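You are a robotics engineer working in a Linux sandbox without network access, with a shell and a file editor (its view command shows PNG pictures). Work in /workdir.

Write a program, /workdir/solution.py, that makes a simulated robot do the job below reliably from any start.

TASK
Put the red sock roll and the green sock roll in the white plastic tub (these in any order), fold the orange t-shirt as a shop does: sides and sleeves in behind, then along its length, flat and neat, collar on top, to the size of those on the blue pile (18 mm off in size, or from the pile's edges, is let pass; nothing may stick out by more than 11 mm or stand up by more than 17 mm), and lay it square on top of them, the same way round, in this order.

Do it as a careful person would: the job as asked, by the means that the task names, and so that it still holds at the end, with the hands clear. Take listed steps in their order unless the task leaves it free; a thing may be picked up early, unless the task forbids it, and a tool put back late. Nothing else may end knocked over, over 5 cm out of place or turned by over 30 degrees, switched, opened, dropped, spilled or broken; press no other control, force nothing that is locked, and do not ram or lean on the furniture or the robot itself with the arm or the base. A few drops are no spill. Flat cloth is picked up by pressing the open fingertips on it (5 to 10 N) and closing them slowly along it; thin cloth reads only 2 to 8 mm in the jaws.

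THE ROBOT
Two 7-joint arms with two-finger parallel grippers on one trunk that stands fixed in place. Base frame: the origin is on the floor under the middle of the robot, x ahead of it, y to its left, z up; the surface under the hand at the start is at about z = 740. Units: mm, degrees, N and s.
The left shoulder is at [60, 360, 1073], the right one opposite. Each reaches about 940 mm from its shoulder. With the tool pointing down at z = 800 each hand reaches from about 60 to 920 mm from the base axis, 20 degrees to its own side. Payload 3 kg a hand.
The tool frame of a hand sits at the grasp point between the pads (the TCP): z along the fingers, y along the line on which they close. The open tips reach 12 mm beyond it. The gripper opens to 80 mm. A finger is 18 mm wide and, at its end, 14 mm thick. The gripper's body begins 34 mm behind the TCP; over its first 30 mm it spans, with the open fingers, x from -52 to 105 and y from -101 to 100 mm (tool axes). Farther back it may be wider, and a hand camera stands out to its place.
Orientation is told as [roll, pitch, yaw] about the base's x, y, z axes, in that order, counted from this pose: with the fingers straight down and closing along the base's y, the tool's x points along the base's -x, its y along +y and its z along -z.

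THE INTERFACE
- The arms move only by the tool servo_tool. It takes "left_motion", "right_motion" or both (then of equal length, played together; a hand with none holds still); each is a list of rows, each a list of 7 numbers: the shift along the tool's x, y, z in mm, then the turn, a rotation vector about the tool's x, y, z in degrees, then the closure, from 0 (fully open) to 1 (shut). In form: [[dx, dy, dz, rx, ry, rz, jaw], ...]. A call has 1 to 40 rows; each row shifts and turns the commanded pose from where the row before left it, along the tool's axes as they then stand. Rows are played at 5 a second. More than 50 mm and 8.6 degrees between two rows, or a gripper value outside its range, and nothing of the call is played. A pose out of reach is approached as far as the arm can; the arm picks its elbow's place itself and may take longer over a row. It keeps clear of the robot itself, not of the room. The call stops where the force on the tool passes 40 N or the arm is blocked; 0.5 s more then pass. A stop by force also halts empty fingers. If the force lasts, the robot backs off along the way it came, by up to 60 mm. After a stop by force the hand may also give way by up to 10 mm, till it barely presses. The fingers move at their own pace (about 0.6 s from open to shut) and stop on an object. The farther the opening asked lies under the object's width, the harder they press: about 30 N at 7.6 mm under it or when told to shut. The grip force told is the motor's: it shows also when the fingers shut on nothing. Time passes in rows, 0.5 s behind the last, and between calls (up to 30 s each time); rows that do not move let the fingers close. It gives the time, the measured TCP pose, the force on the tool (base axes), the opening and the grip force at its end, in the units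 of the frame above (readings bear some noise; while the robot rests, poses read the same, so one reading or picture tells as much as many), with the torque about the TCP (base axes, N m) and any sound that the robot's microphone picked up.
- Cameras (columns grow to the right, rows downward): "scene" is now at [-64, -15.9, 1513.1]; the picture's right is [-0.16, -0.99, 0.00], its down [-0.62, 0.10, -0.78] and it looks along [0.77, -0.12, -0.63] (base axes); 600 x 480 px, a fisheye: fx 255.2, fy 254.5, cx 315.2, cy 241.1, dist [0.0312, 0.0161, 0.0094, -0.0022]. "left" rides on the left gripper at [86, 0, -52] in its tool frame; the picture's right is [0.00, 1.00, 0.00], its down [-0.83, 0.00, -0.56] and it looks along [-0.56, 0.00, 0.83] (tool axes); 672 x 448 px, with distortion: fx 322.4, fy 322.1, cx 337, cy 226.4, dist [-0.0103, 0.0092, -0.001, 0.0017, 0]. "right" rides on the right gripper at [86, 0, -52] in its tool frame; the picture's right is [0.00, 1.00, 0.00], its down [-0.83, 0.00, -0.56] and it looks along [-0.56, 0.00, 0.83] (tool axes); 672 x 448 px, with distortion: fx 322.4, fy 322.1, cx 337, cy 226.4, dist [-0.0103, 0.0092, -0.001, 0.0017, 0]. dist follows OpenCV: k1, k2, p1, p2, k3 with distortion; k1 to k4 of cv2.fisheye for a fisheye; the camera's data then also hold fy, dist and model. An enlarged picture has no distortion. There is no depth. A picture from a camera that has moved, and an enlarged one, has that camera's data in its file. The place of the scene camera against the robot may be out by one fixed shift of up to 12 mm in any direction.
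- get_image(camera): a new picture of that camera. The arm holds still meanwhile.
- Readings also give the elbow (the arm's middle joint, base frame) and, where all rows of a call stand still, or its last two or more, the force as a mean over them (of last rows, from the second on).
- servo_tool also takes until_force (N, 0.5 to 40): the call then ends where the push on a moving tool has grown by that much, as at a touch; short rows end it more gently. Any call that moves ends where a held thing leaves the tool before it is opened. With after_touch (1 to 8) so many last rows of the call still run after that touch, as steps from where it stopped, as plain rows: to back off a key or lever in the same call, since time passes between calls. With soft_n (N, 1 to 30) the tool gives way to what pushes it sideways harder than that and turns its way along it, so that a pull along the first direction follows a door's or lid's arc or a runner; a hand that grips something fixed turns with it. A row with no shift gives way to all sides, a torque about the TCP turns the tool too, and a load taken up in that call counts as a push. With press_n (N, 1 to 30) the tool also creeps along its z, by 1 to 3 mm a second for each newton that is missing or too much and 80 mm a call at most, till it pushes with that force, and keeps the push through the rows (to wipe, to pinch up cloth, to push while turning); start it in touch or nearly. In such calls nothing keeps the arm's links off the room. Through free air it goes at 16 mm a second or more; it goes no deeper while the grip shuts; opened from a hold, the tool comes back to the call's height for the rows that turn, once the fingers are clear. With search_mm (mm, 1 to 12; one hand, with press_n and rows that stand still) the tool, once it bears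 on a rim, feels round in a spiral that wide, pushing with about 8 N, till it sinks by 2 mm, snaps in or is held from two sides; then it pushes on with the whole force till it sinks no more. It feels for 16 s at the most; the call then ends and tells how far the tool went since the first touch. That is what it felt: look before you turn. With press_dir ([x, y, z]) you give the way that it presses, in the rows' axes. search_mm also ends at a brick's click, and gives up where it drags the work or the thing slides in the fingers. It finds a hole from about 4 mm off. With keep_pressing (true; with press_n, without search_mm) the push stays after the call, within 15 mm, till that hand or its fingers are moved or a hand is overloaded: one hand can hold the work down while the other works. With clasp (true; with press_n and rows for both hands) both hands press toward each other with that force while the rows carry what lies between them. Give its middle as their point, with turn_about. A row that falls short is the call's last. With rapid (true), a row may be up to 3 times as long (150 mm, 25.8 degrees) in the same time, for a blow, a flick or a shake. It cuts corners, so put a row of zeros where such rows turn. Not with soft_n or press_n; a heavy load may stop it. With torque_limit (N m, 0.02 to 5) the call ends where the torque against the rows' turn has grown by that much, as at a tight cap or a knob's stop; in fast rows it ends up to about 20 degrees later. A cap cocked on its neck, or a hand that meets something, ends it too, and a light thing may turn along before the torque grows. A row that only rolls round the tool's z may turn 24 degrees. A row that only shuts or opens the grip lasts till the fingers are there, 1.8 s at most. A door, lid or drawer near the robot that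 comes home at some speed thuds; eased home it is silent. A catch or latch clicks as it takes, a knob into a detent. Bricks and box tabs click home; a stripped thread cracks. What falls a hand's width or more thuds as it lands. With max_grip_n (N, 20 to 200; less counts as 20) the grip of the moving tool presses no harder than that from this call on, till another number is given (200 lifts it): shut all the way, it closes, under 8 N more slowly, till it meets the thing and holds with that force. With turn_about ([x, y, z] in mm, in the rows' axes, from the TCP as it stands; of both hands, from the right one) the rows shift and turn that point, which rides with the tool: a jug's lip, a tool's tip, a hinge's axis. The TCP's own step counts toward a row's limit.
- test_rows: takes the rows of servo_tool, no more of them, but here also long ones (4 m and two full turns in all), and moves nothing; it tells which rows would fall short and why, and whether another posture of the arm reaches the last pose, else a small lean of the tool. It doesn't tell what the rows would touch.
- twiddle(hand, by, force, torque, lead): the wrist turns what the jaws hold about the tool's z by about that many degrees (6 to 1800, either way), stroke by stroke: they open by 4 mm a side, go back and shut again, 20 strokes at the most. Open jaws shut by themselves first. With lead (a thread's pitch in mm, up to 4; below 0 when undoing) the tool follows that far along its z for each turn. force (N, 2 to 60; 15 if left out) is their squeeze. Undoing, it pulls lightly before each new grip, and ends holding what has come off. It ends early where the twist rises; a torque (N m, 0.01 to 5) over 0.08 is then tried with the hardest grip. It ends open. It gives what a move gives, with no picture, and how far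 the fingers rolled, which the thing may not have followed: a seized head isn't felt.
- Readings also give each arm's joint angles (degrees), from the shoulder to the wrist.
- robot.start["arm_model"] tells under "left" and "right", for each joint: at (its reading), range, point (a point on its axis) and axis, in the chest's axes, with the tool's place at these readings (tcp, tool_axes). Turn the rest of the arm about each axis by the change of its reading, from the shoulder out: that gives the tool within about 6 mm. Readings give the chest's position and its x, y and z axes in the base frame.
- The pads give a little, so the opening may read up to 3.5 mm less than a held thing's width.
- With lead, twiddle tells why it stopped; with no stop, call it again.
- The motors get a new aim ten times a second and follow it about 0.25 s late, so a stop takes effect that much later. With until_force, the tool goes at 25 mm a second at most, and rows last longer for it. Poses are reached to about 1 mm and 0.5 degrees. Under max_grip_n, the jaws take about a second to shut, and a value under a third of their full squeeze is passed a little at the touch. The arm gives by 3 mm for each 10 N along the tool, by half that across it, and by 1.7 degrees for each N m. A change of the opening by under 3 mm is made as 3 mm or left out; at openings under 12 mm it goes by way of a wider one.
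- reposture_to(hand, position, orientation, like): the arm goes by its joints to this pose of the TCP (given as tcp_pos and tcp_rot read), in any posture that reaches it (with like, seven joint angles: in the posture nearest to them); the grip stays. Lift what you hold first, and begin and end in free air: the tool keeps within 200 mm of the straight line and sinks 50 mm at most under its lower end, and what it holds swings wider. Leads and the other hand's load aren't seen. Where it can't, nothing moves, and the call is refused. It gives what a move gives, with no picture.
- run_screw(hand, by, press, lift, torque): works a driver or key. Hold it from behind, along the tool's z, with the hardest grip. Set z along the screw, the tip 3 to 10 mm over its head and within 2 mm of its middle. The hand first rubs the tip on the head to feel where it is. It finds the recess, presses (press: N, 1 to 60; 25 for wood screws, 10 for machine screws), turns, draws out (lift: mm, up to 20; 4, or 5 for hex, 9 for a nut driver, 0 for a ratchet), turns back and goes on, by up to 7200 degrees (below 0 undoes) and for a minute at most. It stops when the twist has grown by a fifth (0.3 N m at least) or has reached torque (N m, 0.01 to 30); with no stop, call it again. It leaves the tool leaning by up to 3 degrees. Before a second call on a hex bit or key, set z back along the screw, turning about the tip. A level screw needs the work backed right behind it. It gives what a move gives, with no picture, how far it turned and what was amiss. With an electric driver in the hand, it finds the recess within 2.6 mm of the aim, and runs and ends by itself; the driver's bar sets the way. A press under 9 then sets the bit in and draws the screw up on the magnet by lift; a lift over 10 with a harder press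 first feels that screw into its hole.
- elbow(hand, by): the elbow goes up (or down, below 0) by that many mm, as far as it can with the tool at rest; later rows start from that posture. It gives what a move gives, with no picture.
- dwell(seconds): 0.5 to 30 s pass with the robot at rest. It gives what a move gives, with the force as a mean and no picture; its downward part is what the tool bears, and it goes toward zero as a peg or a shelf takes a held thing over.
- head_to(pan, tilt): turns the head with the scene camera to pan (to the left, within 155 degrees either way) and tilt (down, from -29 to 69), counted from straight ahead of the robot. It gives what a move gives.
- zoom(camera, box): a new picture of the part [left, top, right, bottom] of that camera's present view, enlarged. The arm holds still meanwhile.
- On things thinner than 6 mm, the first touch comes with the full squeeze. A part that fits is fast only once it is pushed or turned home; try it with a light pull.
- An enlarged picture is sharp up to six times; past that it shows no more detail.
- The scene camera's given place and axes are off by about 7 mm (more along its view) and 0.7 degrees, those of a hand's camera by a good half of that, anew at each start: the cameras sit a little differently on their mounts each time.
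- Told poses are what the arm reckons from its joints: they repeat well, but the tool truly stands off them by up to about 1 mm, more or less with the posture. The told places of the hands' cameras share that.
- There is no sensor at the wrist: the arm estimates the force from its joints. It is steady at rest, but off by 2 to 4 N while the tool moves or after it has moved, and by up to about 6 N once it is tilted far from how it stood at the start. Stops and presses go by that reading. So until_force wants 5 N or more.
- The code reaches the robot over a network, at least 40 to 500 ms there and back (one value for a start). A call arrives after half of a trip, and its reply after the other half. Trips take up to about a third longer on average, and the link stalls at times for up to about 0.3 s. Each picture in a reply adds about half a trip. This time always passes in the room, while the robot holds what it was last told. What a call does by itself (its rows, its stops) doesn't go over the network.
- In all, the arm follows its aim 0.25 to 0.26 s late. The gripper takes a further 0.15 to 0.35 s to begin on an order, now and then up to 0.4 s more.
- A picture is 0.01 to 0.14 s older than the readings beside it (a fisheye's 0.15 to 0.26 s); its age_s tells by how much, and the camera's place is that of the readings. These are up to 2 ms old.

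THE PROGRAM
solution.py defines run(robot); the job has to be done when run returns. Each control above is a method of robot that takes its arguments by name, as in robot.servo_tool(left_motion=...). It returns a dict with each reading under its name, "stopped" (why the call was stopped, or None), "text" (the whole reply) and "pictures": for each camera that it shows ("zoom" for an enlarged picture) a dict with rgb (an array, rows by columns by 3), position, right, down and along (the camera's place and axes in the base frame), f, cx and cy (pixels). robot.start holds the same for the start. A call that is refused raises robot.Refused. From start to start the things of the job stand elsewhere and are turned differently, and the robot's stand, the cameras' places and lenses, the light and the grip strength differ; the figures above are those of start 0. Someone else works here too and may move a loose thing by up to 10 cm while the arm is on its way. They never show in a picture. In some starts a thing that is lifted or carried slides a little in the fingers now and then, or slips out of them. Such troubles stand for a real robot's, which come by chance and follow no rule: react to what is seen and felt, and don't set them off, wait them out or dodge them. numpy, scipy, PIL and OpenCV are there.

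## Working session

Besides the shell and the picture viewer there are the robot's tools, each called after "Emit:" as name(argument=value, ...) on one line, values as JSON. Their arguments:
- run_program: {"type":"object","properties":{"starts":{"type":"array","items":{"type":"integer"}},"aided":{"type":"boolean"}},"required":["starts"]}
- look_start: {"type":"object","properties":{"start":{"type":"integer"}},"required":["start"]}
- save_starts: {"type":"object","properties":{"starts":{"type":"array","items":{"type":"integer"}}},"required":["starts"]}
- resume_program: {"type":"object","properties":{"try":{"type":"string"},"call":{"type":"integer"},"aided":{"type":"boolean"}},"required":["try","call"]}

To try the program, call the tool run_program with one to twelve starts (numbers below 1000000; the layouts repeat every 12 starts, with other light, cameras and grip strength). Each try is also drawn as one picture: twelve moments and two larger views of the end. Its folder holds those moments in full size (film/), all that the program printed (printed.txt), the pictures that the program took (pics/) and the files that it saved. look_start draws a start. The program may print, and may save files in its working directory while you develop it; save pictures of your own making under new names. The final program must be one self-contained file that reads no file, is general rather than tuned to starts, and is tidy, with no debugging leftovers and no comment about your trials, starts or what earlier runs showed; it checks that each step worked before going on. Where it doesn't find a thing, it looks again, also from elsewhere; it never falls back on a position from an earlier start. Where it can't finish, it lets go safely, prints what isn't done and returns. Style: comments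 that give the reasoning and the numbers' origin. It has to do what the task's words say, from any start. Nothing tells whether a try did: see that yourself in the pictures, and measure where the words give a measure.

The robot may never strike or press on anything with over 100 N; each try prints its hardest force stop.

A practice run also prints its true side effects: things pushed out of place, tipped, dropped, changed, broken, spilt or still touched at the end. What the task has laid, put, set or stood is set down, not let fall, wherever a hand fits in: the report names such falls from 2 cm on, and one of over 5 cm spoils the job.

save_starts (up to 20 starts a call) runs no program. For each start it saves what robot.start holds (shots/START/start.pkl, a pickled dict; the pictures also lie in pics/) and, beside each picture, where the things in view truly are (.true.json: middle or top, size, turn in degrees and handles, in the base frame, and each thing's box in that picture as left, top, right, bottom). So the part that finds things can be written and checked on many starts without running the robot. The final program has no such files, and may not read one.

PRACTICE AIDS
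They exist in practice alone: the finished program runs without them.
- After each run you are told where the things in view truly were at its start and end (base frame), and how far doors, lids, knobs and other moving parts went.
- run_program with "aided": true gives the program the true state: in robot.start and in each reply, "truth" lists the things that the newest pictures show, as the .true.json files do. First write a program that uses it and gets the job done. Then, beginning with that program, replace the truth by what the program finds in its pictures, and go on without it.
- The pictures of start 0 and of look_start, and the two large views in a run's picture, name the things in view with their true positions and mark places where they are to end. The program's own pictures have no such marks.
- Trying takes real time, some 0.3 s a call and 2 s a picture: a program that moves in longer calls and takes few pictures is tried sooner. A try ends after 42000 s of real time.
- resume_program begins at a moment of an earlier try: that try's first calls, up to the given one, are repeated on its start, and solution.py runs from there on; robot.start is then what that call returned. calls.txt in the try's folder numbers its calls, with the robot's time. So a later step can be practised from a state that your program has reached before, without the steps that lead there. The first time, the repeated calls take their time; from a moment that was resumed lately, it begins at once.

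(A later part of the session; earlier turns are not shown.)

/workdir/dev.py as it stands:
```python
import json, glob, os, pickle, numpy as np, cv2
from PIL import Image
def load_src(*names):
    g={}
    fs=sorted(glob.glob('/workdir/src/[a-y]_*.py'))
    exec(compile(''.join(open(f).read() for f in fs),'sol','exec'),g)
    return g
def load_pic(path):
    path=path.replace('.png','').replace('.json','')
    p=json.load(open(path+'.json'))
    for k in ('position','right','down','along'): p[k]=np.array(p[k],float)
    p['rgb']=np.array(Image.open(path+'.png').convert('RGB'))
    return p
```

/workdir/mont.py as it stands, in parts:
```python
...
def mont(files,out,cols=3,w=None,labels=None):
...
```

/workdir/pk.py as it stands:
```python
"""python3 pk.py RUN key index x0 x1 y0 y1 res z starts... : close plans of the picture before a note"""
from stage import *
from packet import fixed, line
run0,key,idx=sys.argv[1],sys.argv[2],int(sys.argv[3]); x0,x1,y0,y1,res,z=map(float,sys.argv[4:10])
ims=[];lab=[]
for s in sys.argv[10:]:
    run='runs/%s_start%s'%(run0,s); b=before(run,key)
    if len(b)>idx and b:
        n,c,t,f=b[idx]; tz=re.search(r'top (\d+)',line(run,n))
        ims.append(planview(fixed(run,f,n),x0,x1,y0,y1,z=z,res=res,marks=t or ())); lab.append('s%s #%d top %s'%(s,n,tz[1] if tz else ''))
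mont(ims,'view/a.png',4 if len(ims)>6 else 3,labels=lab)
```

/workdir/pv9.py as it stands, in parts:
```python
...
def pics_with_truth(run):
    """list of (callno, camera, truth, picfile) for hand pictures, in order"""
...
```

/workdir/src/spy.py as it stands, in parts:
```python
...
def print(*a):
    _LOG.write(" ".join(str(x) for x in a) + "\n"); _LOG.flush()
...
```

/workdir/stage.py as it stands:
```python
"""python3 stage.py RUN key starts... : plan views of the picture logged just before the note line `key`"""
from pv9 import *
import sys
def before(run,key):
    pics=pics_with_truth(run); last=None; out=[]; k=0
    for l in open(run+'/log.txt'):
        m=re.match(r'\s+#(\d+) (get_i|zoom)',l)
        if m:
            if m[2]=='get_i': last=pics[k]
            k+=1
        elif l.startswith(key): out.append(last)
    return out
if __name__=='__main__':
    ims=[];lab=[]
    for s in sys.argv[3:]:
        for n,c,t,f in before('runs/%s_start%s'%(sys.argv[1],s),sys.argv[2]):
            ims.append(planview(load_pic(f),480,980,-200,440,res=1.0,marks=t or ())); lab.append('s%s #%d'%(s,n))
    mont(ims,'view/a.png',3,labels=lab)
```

```bash
cd /workdir && python3 pk.py 020 strip 0 510 800 -140 410 1.1 748 0 1 2 3 4 5 7 9 10 11 && cp view/a.png view/b.png && python3 pk.py 020 packet 0 520 800 110 410 0.62 754 1 2 3 4 5 9 10 11
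```

```text
(no output)
```

View /workdir/view/b.png

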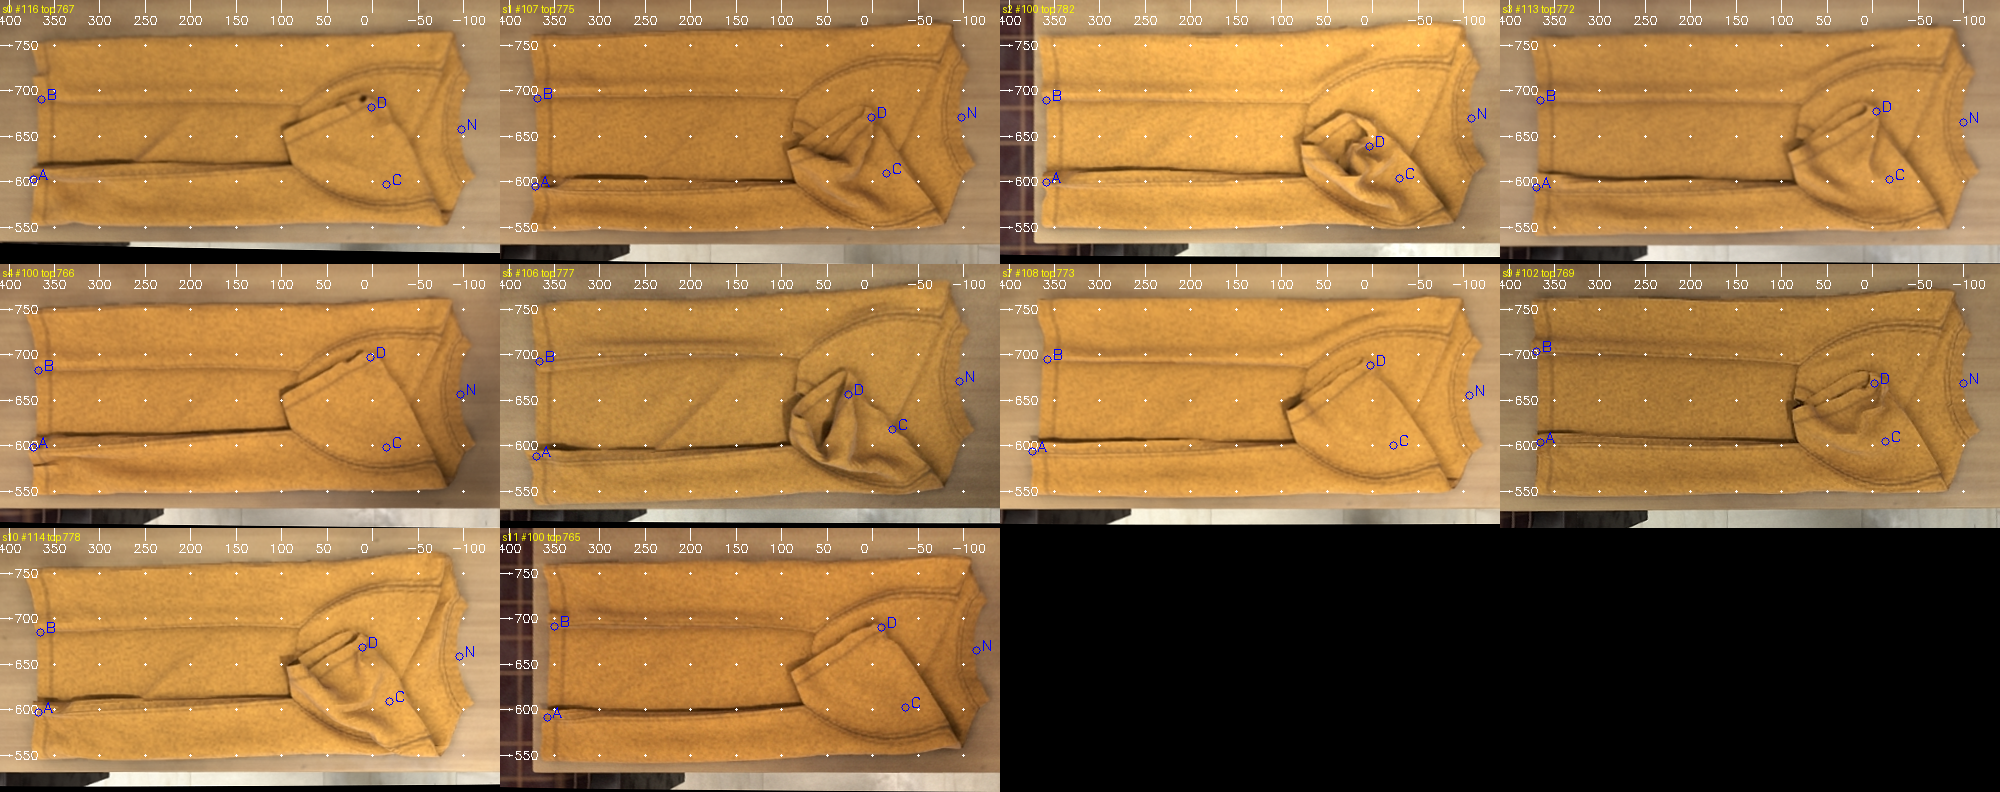

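View /workdir/view/a.png

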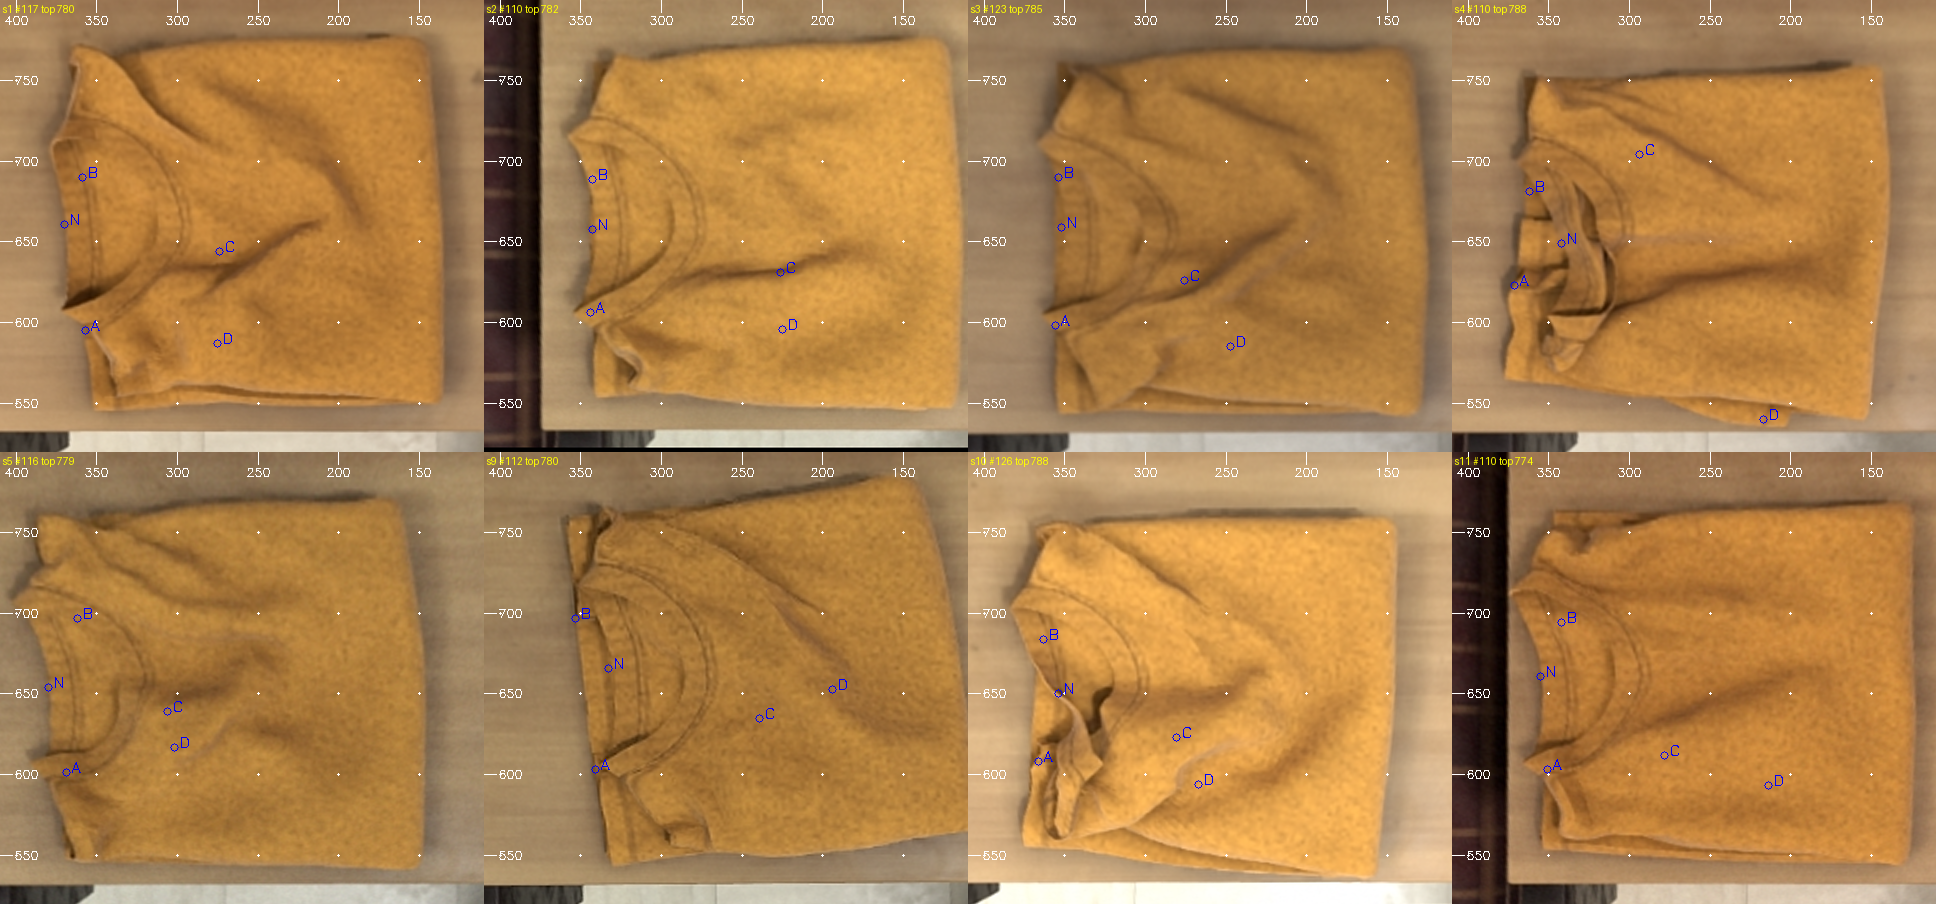

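```bash
cd /workdir && for s in 2 3 9; do echo s$s; tail -9 runs/020_start$s/log.txt | cut -c1-520; done; for s in 0 7; do echo s$s; tail -8 runs/020_start$s/log.txt | cut -c1-520; done; grep -A14 "^pile" runs/020_start1/log.txt | cut -c1-400
```

```text
s2
  #153 elbow t=388.1(+1.0) w=6593 right [556  -3 926][  3 -29   8] e[ 194 -259 1353] q[ 41  16  -9 129 -44  10  66] right hand out of reach, approached as far as the arm can: row 1
  #154 servo t=390.7(+2.6) w=6613 9r  L[765 130 761][ -3   0 161] w24.8 F[1 0 2] e[ 327  185 1141] q[-139  -66  147   71   34   53 -195] R[552 127 763][  3 -29   8] w25.0 F[-1 -1  0] e[ 244 -137 1225] q[ 54  48 -13 103 -49   7  86] 
  #155 servo t=397.9(+7.2) w=6888 8r press_n L[767 130 755][ -3   0 161] w7.6 F[2 0 8] e[ 329  186 1136] q[-139  -66  147   70   34   53 -195] R[558 128 757][  4 -29   7] w6.8 F[-4 -3  9] e[ 249 -136 1217] q[ 54  50 -13 101 -48   8  85] 
  #156 servo t=410.3(+12.4) w=7204 26r  L[ 759 -166  904][  9  25 163] w56.2 F[1 0 0] e[ 287  129 1114] q[-125  -71  141   47   46   46 -177] R[ 558 -191  903][ 14 -29   5] w56.2 F[ 0 -1  2] e[ 225 -343 1354] q[  8  16  -5 135 -92 -16  92] 
  #157 servo t=411.8(+1.5) w=7208 3r  L[758 -36 906][  9  25 163] w56.2 F[ 3 -1  0] e[ 263  143 1209] R[ 557 -322  905][ 14 -29   5] w56.2 F[ 1  0 -1] e[ 228 -389 1352] 
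  #158 servo t=417.6(+5.8) w=7224 25r  L[ 499  538 1044][0 0 0] w79.2 F[ 1 -1  0] e[ 181  189 1324] 
  #159 servo t=419.8(+2.2) w=7229 8r  R[ 571 -291  931][ 13 -24   5] w62.2 F[ 0 -2 -1] e[ 236 -332 1346] right hand out of reach, approached as far as the arm can: row 2 (row 2: joint 6, 7 at its end (1 is at the shoulder); short by 44.0 mm and 6.0 degrees)
TROUBLE a move was cut short: out of reach
  #160 zoom t=419.8(+0.0) w=7231 scene TRUTH [[591, 42, 794], [678, 49, 788], [624, -65, 796], [586, -81, 790], [645, 31, 788]] top 819 open 0.30 CORNERS [[748, 61, 776], [538, 42, 785], [553, -193, 796], [769, -177, 782]] BLUE [649.0, -78.0] 5.0
s3
  #160 elbow t=377.4(+0.9) w=6308 right [556  16 925][  3 -29   7] e[ 196 -249 1349] q[ 43  18  -9 126 -42  11  68] right hand out of reach, approached as far as the arm can: row 1
  #161 servo t=379.8(+2.4) w=6332 9r  L[760 145 762][ -3   0 160] w39.8 F[ 0 -2  2] e[ 326  189 1154] q[-139  -63  148   76   33   50 -198] R[552 145 764][  3 -29   7] w38.0 F[ 0 -1  1] e[ 243 -132 1219] q[ 55  49 -12 100 -46  10  84] 
  #162 servo t=386.8(+7.0) w=6610 8r press_n L[762 145 756][ -3   0 160] w8.1 F[-1 -1  8] e[ 328  189 1148] q[-140  -64  148   74   33   50 -198] R[558 147 757][  4 -29   7] w7.5 F[-1 -2  8] e[ 246 -129 1210] q[ 54  51 -12  98 -45   9  85] 
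  #163 servo t=393.5(+6.7) w=6861 26r  L[ 748 -149  904][  6  19 161] w55.9 F[1 0 0] e[ 284  129 1131] q[-125  -68  141   50   43   52 -178] R[ 550 -154  906][ 14 -30   4] w56.2 F[-1 -1  0] e[ 207 -319 1362] q[ 22  13 -12 143 -61 -15  67] 
  #164 servo t=394.7(+1.2) w=6865 3r  L[747 -20 908][  6  20 161] w55.9 F[ 0 -2  0] e[ 259  147 1220] R[ 549 -284  905][ 14 -30   4] w56.2 F[0 1 0] e[ 216 -371 1360] 
  #165 servo t=400.4(+5.7) w=6883 25r  L[ 500  539 1045][0 0 0] w80.1 F[ 2 -1 -1] e[ 183  186 1320] 
  #166 servo t=401.8(+1.4) w=6889 7r  R[ 566 -252  934][ 13 -25   4] w63.2 F[-2 -2  1] e[ 225 -297 1348] right hand out of reach, approached as far as the arm can: row 2 (row 2: joint 6, 7 at its end (1 is at the shoulder); short by 49.0 mm and 7.0 degrees)
TROUBLE a move was cut short: out of reach
  #167 zoom t=401.8(+0.0) w=6892 scene TRUTH [[583, 51, 750], [677, 52, 747], [620, -15, 777], [572, -52, 790], [642, 37, 746]] top 820 open 0.29 CORNERS [[753, 59, 746], [531, 52, 750], [542, -169, 791], [759, -161, 789]] BLUE [639.0, -142.0] 1.0
s9
  #144 servo t=382.0(+2.8) w=7105 9r  L[777 147 762][ -3   0 168] w37.1 F[1 0 2] e[ 332  188 1131] q[-139  -68  144   69   38   55 -191] R[568 118 763][  3 -29  15] w37.1 F[-2  0 -1] e[ 261 -149 1221] q[ 50  49 -11 102 -50   3  77] 
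  #145 servo t=383.9(+1.9) w=7145 8r press_n L[777 146 761][ -3   0 168] w37.1 F[0 1 3] e[ 332  188 1128] q[-139  -68  144   68   38   55 -191] R[571 120 760][  2 -29  15] w37.1 F[-1  0  0] e[ 262 -148 1217] q[ 49  49 -11 101 -49   4  77] stopped in row 6 (right hand): the force on the tool passed its limit at 41 N (the readings are from after the stop); the commanded pose is now the measured one
  #146 servo t=385.3(+1.4) w=7176 1r  L[778 146 762][ -3   0 168] w5.9 F[-1  0  4] e[ 332  188 1129] q[-139  -68  144   68   38   55 -191] R[572 120 760][  2 -29  15] w5.5 F[-4  0  2] e[ 262 -148 1217] q[ 49  49 -11 101 -49   5  76] 
  #147 servo t=396.8(+11.5) w=7553 25r  L[ 754 -165  908][ 11  22 170] w56.2 F[1 0 0] e[ 286  128 1115] q[-124  -72  138   46   49   50 -171] R[ 554 -200  904][ 14 -30  12] w56.6 F[ 0  1 -2] e[ 229 -351 1352] q[  5  17  -4 134 -95 -20  86] 
  #148 servo t=398.2(+1.4) w=7556 3r  L[753 -36 907][ 11  22 170] w56.2 F[1 1 0] e[ 255  133 1204] R[ 554 -330  905][ 14 -30  12] w56.6 F[ 0  2 -2] e[ 236 -391 1347] 
  #149 servo t=404.3(+6.1) w=7573 24r  L[ 499  540 1045][0 0 0] w80.0 F[2 0 1] e[ 189  179 1312] 
  #150 servo t=405.7(+1.4) w=7576 8r  R[ 569 -294  934][ 13 -24  11] w62.4 F[-1  0 -1] e[ 240 -357 1345] right hand out of reach, approached as far as the arm can: row 2 (row 2: joint 6, 7 at its end (1 is at the shoulder); short by 40.0 mm and 5.0 degrees)
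TROUBLE a move was cut short: out of reach
  #151 zoom t=405.7(+0.0) w=7578 scene TRUTH [[594, 50, 778], [683, 61, 783], [615, -41, 787], [638, -93, 788], [640, 34, 789]] top 820 open 0.30 CORNERS [[739, 63, 755], [540, 51, 772], [544, -182, 791], [760, -162, 787]] BLUE [642.0, -82.0] 8.0
s0
  #118 repos t=299.5(+1.1) w=6038 right [ 566 -212  926][  3 -29   7] e[ 176 -338 1378] q[ 13   6  -3 147 -35  -4  38] 
  #119 elbow t=301.1(+1.6) w=6045 left [756  40 926][ -3  17 160] e[ 321  290 1257] q[   9   42   20   86  -27   40 -159] left hand out of reach, approached as far as the arm can: row 1
  #120 elbow t=302.0(+0.9) w=6049 right [ 566 -213  926][  3 -29   7] e[ 175 -337 1378] q[ 14   6  -4 147 -36  -4  39] right hand out of reach, approached as far as the arm can: row 1
  #121 servo t=304.4(+2.4) w=6093 8r  L[755 -89 764][ -3  17 160] w29.4 F[-1  0 -2] e[ 345  201 1088] q[  25   73   16   52  -31   42 -152] R[562 -82 763][  4 -29   7] w30.0 F[-2 -1  2] e[ 238 -154 1253] q[ 59  44 -36 130 -38 -21  69] 
  #122 servo t=308.1(+3.7) w=6353 8r press_n L[761 -90 757][ -3  17 160] w2.1 F[1 0 8] e[ 344  198 1072] q[  26   76   16   48  -31   43 -152] R[567 -81 756][  4 -29   7] w0.0 F[-2 -2  8] e[ 244 -152 1246] q[ 58  46 -35 128 -38 -21  69] 
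  #123 servo t=308.8(+0.7) w=6377 2r  R[566 -81 757][  4 -29   7] w0.0 F[-2 -2  1] e[ 243 -153 1246] q[ 58  46 -35 129 -38 -21  69] stopped in row 1 (left hand): the arm was blocked (arm near the other arm); the commanded pose is now the measured one
TROUBLE a move was cut short: stopped in row 1 (left hand): the arm was blocked (arm near the other arm); the commanded pose is now the measured one
  #124 zoom t=308.8(+0.0) w=6384 scene TRUTH [[606, 366, 754], [695, 358, 747], [604, -23, 748], [688, -6, 766], [670, -101, 743]] top 767 open 0.53 CORNERS [[754, 367, 744], [552, 365, 745], [563, -77, 740], [769, -92, 740]] BLUE [697.0, -417.0] -71.0
s7
  #110 repos t=270.6(+1.1) w=5940 right [ 559 -217  926][  3 -29   7] e[ 171 -341 1380] q[ 11   6  -1 149 -35  -4  37] 
  #111 elbow t=272.4(+1.8) w=5945 left [754  31 927][ -3  18 160] e[ 311  268 1261] q[  17   40   11   87  -20   37 -162] left hand out of reach, approached as far as the arm can: row 1
  #112 elbow t=273.3(+0.9) w=5948 right [ 559 -217  926][  3 -29   7] e[ 171 -341 1380] q[ 11   6  -1 149 -35  -4  37] right hand out of reach, approached as far as the arm can: row 1
  #113 servo t=276.1(+2.8) w=5969 8r  L[751 -98 764][ -3  18 160] w28.9 F[0 0 1] e[ 340  193 1090] q[  28   73   12   53  -27   40 -152] R[555 -87 763][  4 -29   7] w30.0 F[-3  0 -2] e[ 236 -155 1257] q[ 59  43 -35 132 -34 -21  65] 
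  #114 servo t=278.7(+2.6) w=6101 8r press_n L[756 -98 757][ -3  18 160] w2.3 F[-1  2  8] e[ 340  191 1074] q[  28   76   12   49  -27   42 -152] R[560 -86 756][  4 -29   7] w0.0 F[-3  0  6] e[ 240 -151 1248] q[ 59  45 -34 131 -33 -22  65] 
  #115 servo t=279.4(+0.7) w=6153 2r  R[560 -86 757][  3 -29   8] w0.0 F[-2  0  0] e[ 240 -152 1249] q[ 59  45 -34 131 -34 -22  65] stopped in row 1 (left hand): the arm was blocked (arm near the other arm); the commanded pose is now the measured one
TROUBLE a move was cut short: stopped in row 1 (left hand): the arm was blocked (arm near the other arm); the commanded pose is now the measured one
  #116 zoom t=279.4(+0.0) w=6165 scene TRUTH [[592, 365, 753], [693, 350, 747], [603, -31, 749], [691, -5, 757], [662, -112, 742]] top 773 open 0.56 CORNERS [[760, 356, 748], [546, 361, 742], [556, -85, 740], [767, -101, 747]] BLUE [695.0, -418.0] -80.0
pile [[647.5 -48. ] 90.0 232x200] [[655.5 -50.2] 92.0 230x207]
  #149 servo t=362.4(+4.3) w=6361 12r  L[ 672  253 1113][ 0 10  0] w80.0 F[-1  0 -1] e[ 230  228 1318] R[ 501 -540 1040][0 0 0] w79.8 F[1 0 0] e[  56 -451 1387] 
  #150 get_i t=362.4(+0.0) w=6363 left TRUTH [[595, 357, 751], [690, 359, 747], [644, 274, 745], [587, 275, 749], [661, 370, 752]] top 780 open 0.29 CORNERS [[763, 365, 743], [545, 353, 751], [550, 138, 754], [774, 145, 749]]
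packet [[662.6 257. ] 91.1 242x230] [-113.0, -112.0] [115.0, 108.0] [228.0, 220.0] [[-118.0, 101.0], [-119.0, 112.0], [-120.0, 113.0], [-116.0, 116.0], [-114.0, 105.0]]
  #151 servo t=365.2(+2.8) w=6371 8r  L[ 498  540 1042][0 0 0] w80.0 F[ 0 -1 -2] e[ 121  285 1385] 
  #152 servo t=369.9(+4.7) w=6396 20r  R[666 147 766][-6 -8  2] w25.8 F[-1  0  1] e[ 279 -119 1095] 
  #153 servo t=372.6(+2.7) w=6523 8r press_n R[668 147 759][-6 -8  1] w2.3 F[-2 -2  6] e[ 281 -120 1087] 
  #154 servo t=378.7(+6.1) w=6684 24r  R[ 652 -155  906][-6 -8  1] w56.1 F[-1 -1 -1] e[ 224 -231 1324] 
  #155 servo t=380.4(+1.7) w=6688 1r  L[ 500  538 1041][0 0 0] w80.0 F[ 0 -1  0] e[ 120  284 1385] 
  #156 servo t=382.3(+1.9) w=6692 6r  R[ 671  -48 1116][ 0 10  0] w80.0 F[ 0 -2 -3] e[ 264 -225 1289] 
  #157 get_i t=382.3(+0.0) w=6694 right TRUTH [[597, 85, 789], [686, 76, 785], [637, -6, 787], [584, 1, 791], [659, 79, 786]] top 831 open 0.26 CORNERS [[752, 79, 766], [549, 83, 773], [555, -112, 797], [755, -145, 782]] BLUE [641.0, -51.0] 5.0
stacked [[657.2 -29.2] 90.0 234x213] [[647.5 -48. ] 90.0 232x200]
  #158 servo t=384.8(+2.5) w=6700 7r  R[493 -49 871][  0 -22   0] w80.0 F[0 0 0] e[ 148 -218 1354] 
  #159 get_i t=384.8(+0.0) w=6702 right TRUTH [[597, 85, 789], [686, 76, 785], [637, -6, 787], [584, 1, 791], [659, 79, 786]] top 831 open 0.26 CORNERS [[752, 79, 766], [549, 83, 773], [555, -112, 797], [755, -145, 782]] BLUE [641.0, -51.0] 5.0
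  #160 servo t=388.2(+3.4) w=6710 12r  R[ 647 -252  873][  0 -25  90] w80.0 F[0 0 0] e[ 271 -410 1317] 
```

```bash
cd /workdir && cat pv9.py planview.py mont.py | head -70; python3 - <<'EOF'
from stage import *
from packet import fixed
run='runs/020_start1'
P=pics_with_truth(run)
print([(n,c) for n,c,t,f in P][-45:])
st=before(run,'stacked'); sd=before(run,'sides')
print([x[0] for x in st],[x[0] for x in sd])
ims=[];lab=[]
idx={n:i for i,(n,c,t,f) in enumerate(P)}
for n in [x[0] for x in sd]:
    for k in (idx[n]-2,idx[n]-1,idx[n]):
        ims.append(np.array(Image.open(P[k][3]).convert('RGB'))); lab.append('#%d'%P[k][0])
mont(ims,'view/a.png',3,labels=lab)
EOF
```

```text
from planview import *
from mont import mont
import re,glob,ast
def pics_with_truth(run):
    """list of (callno, camera, truth, picfile) for hand pictures, in order"""
    files=sorted(f for f in glob.glob(run+'/pics/*.png') if not os.path.basename(f).startswith('000'))
    out=[];k=0
    for l in open(run+'/log.txt'):
        m=re.match(r'\s+#(\d+) (get_i|zoom)\S* \S+ w=\d+ (\w+)(?:.*?( TRUTH (\[.*?\]\])))?',l)
        if m:
            out.append((int(m[1]),m[3] if m[2]!='zoom' else 'zoom',ast.literal_eval(m[5]) if m[5] else None,files[k])); k+=1
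    return out
if __name__=='__main__':
    ims=[];lab=[]
    for s in (0,1,2,4,5,6,8,9):
        for n,c,t,f in pics_with_truth('runs/009_start%d'%s):
            if c=='left' and t and 850<max(p[2] for p in t)<920:
                ims.append(planview(load_pic(f),520,860,-300,200,res=0.8,marks=t)); lab.append('%d #%d'%(s,n)); break
    mont(ims,'view/a.png',3,labels=lab)
from dev import *
import sys
g=load_src(); project=g['project']
def planview(p,x0=480,x1=1000,y0=-500,y1=200,z=743,res=0.6,marks=()):
    xs=np.arange(x1,x0,-res); ys=np.arange(y1,y0,-res)
    G=np.stack(np.broadcast_arrays(xs[:,None],ys[None,:],z),-1)
    u,v=project(p,G); im=cv2.remap(p['rgb'],u.astype(np.float32),v.astype(np.float32),cv2.INTER_CUBIC)
    for x in range(int(np.ceil(x0/50)*50),int(x1),50):
        r=int((x1-x)/res); cv2.line(im,(0,r),(12,r),(255,255,255),1); cv2.putText(im,str(x),(14,r+4),0,0.4,(255,255,255),1)
        for y in range(int(np.ceil(y0/50)*50),int(y1),50): cv2.circle(im,(int((y1-y)/res),r),1,(255,255,255),-1)
    for y in range(int(np.ceil(y0/50)*50),int(y1),50):
        c=int((y1-y)/res); cv2.line(im,(c,0),(c,12),(255,255,255),1); cv2.putText(im,str(y),(c-12,24),0,0.4,(255,255,255),1)
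    for k,m in enumerate(marks):
        c=(int((y1-m[1])/res),int((x1-m[0])/res)); cv2.circle(im,c,4,(0,0,255),1); cv2.putText(im,'ABCDN'[k%5],(c[0]+5,c[1]),0,0.5,(0,0,255),1)
    return im
import sys
from PIL import Image, ImageDraw
def mont(files,out,cols=3,w=None,labels=None):
    ims=[Image.open(f).convert('RGB') if isinstance(f,str) else Image.fromarray(f) for f in files]
    if w: ims=[i.resize((w,int(i.height*w/i.width)),Image.LANCZOS) for i in ims]
    W=max(i.width for i in ims);H=max(i.height for i in ims)
    rows=(len(ims)+cols-1)//cols
    M=Image.new('RGB',(W*cols,H*rows))
    for k,i in enumerate(ims):
        M.paste(i,((k%cols)*W,(k//cols)*H))
        t=labels[k] if labels else (files[k].split('/')[-1] if isinstance(files[k],str) else str(k))
        ImageDraw.Draw(M).text(((k%cols)*W+3,(k//cols)*H+3),t,fill=(255,255,0))
    M.save(out)
if __name__=='__main__':
    mont(sys.argv[4:],sys.argv[1],int(sys.argv[2]),int(sys.argv[3]) or None)
[(105, 'left'), (107, 'left'), (117, 'left'), (119, 'left'), (121, 'left'), (124, 'right'), (130, 'right'), (136, 'right'), (142, 'right'), (148, 'right'), (150, 'left'), (157, 'right'), (159, 'right'), (161, 'right'), (168, 'right'), (170, 'right'), (172, 'right'), (174, 'right'), (176, 'right'), (178, 'right'), (180, 'right'), (182, 'right'), (184, 'left'), (186, 'left'), (188, 'left'), (190, 'left'), (194, 'right'), (196, 'right'), (198, 'right'), (200, 'right'), (202, 'right'), (204, 'right'), (206, 'right'), (208, 'right'), (210, 'left'), (212, 'left'), (214, 'left'), (216, 'left'), (222, 'right'), (224, 'right'), (230, 'right'), (236, 'left'), (238, 'right'), (240, 'right'), (242, 'right')]
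[157, 238] [121, 161, 242]
```

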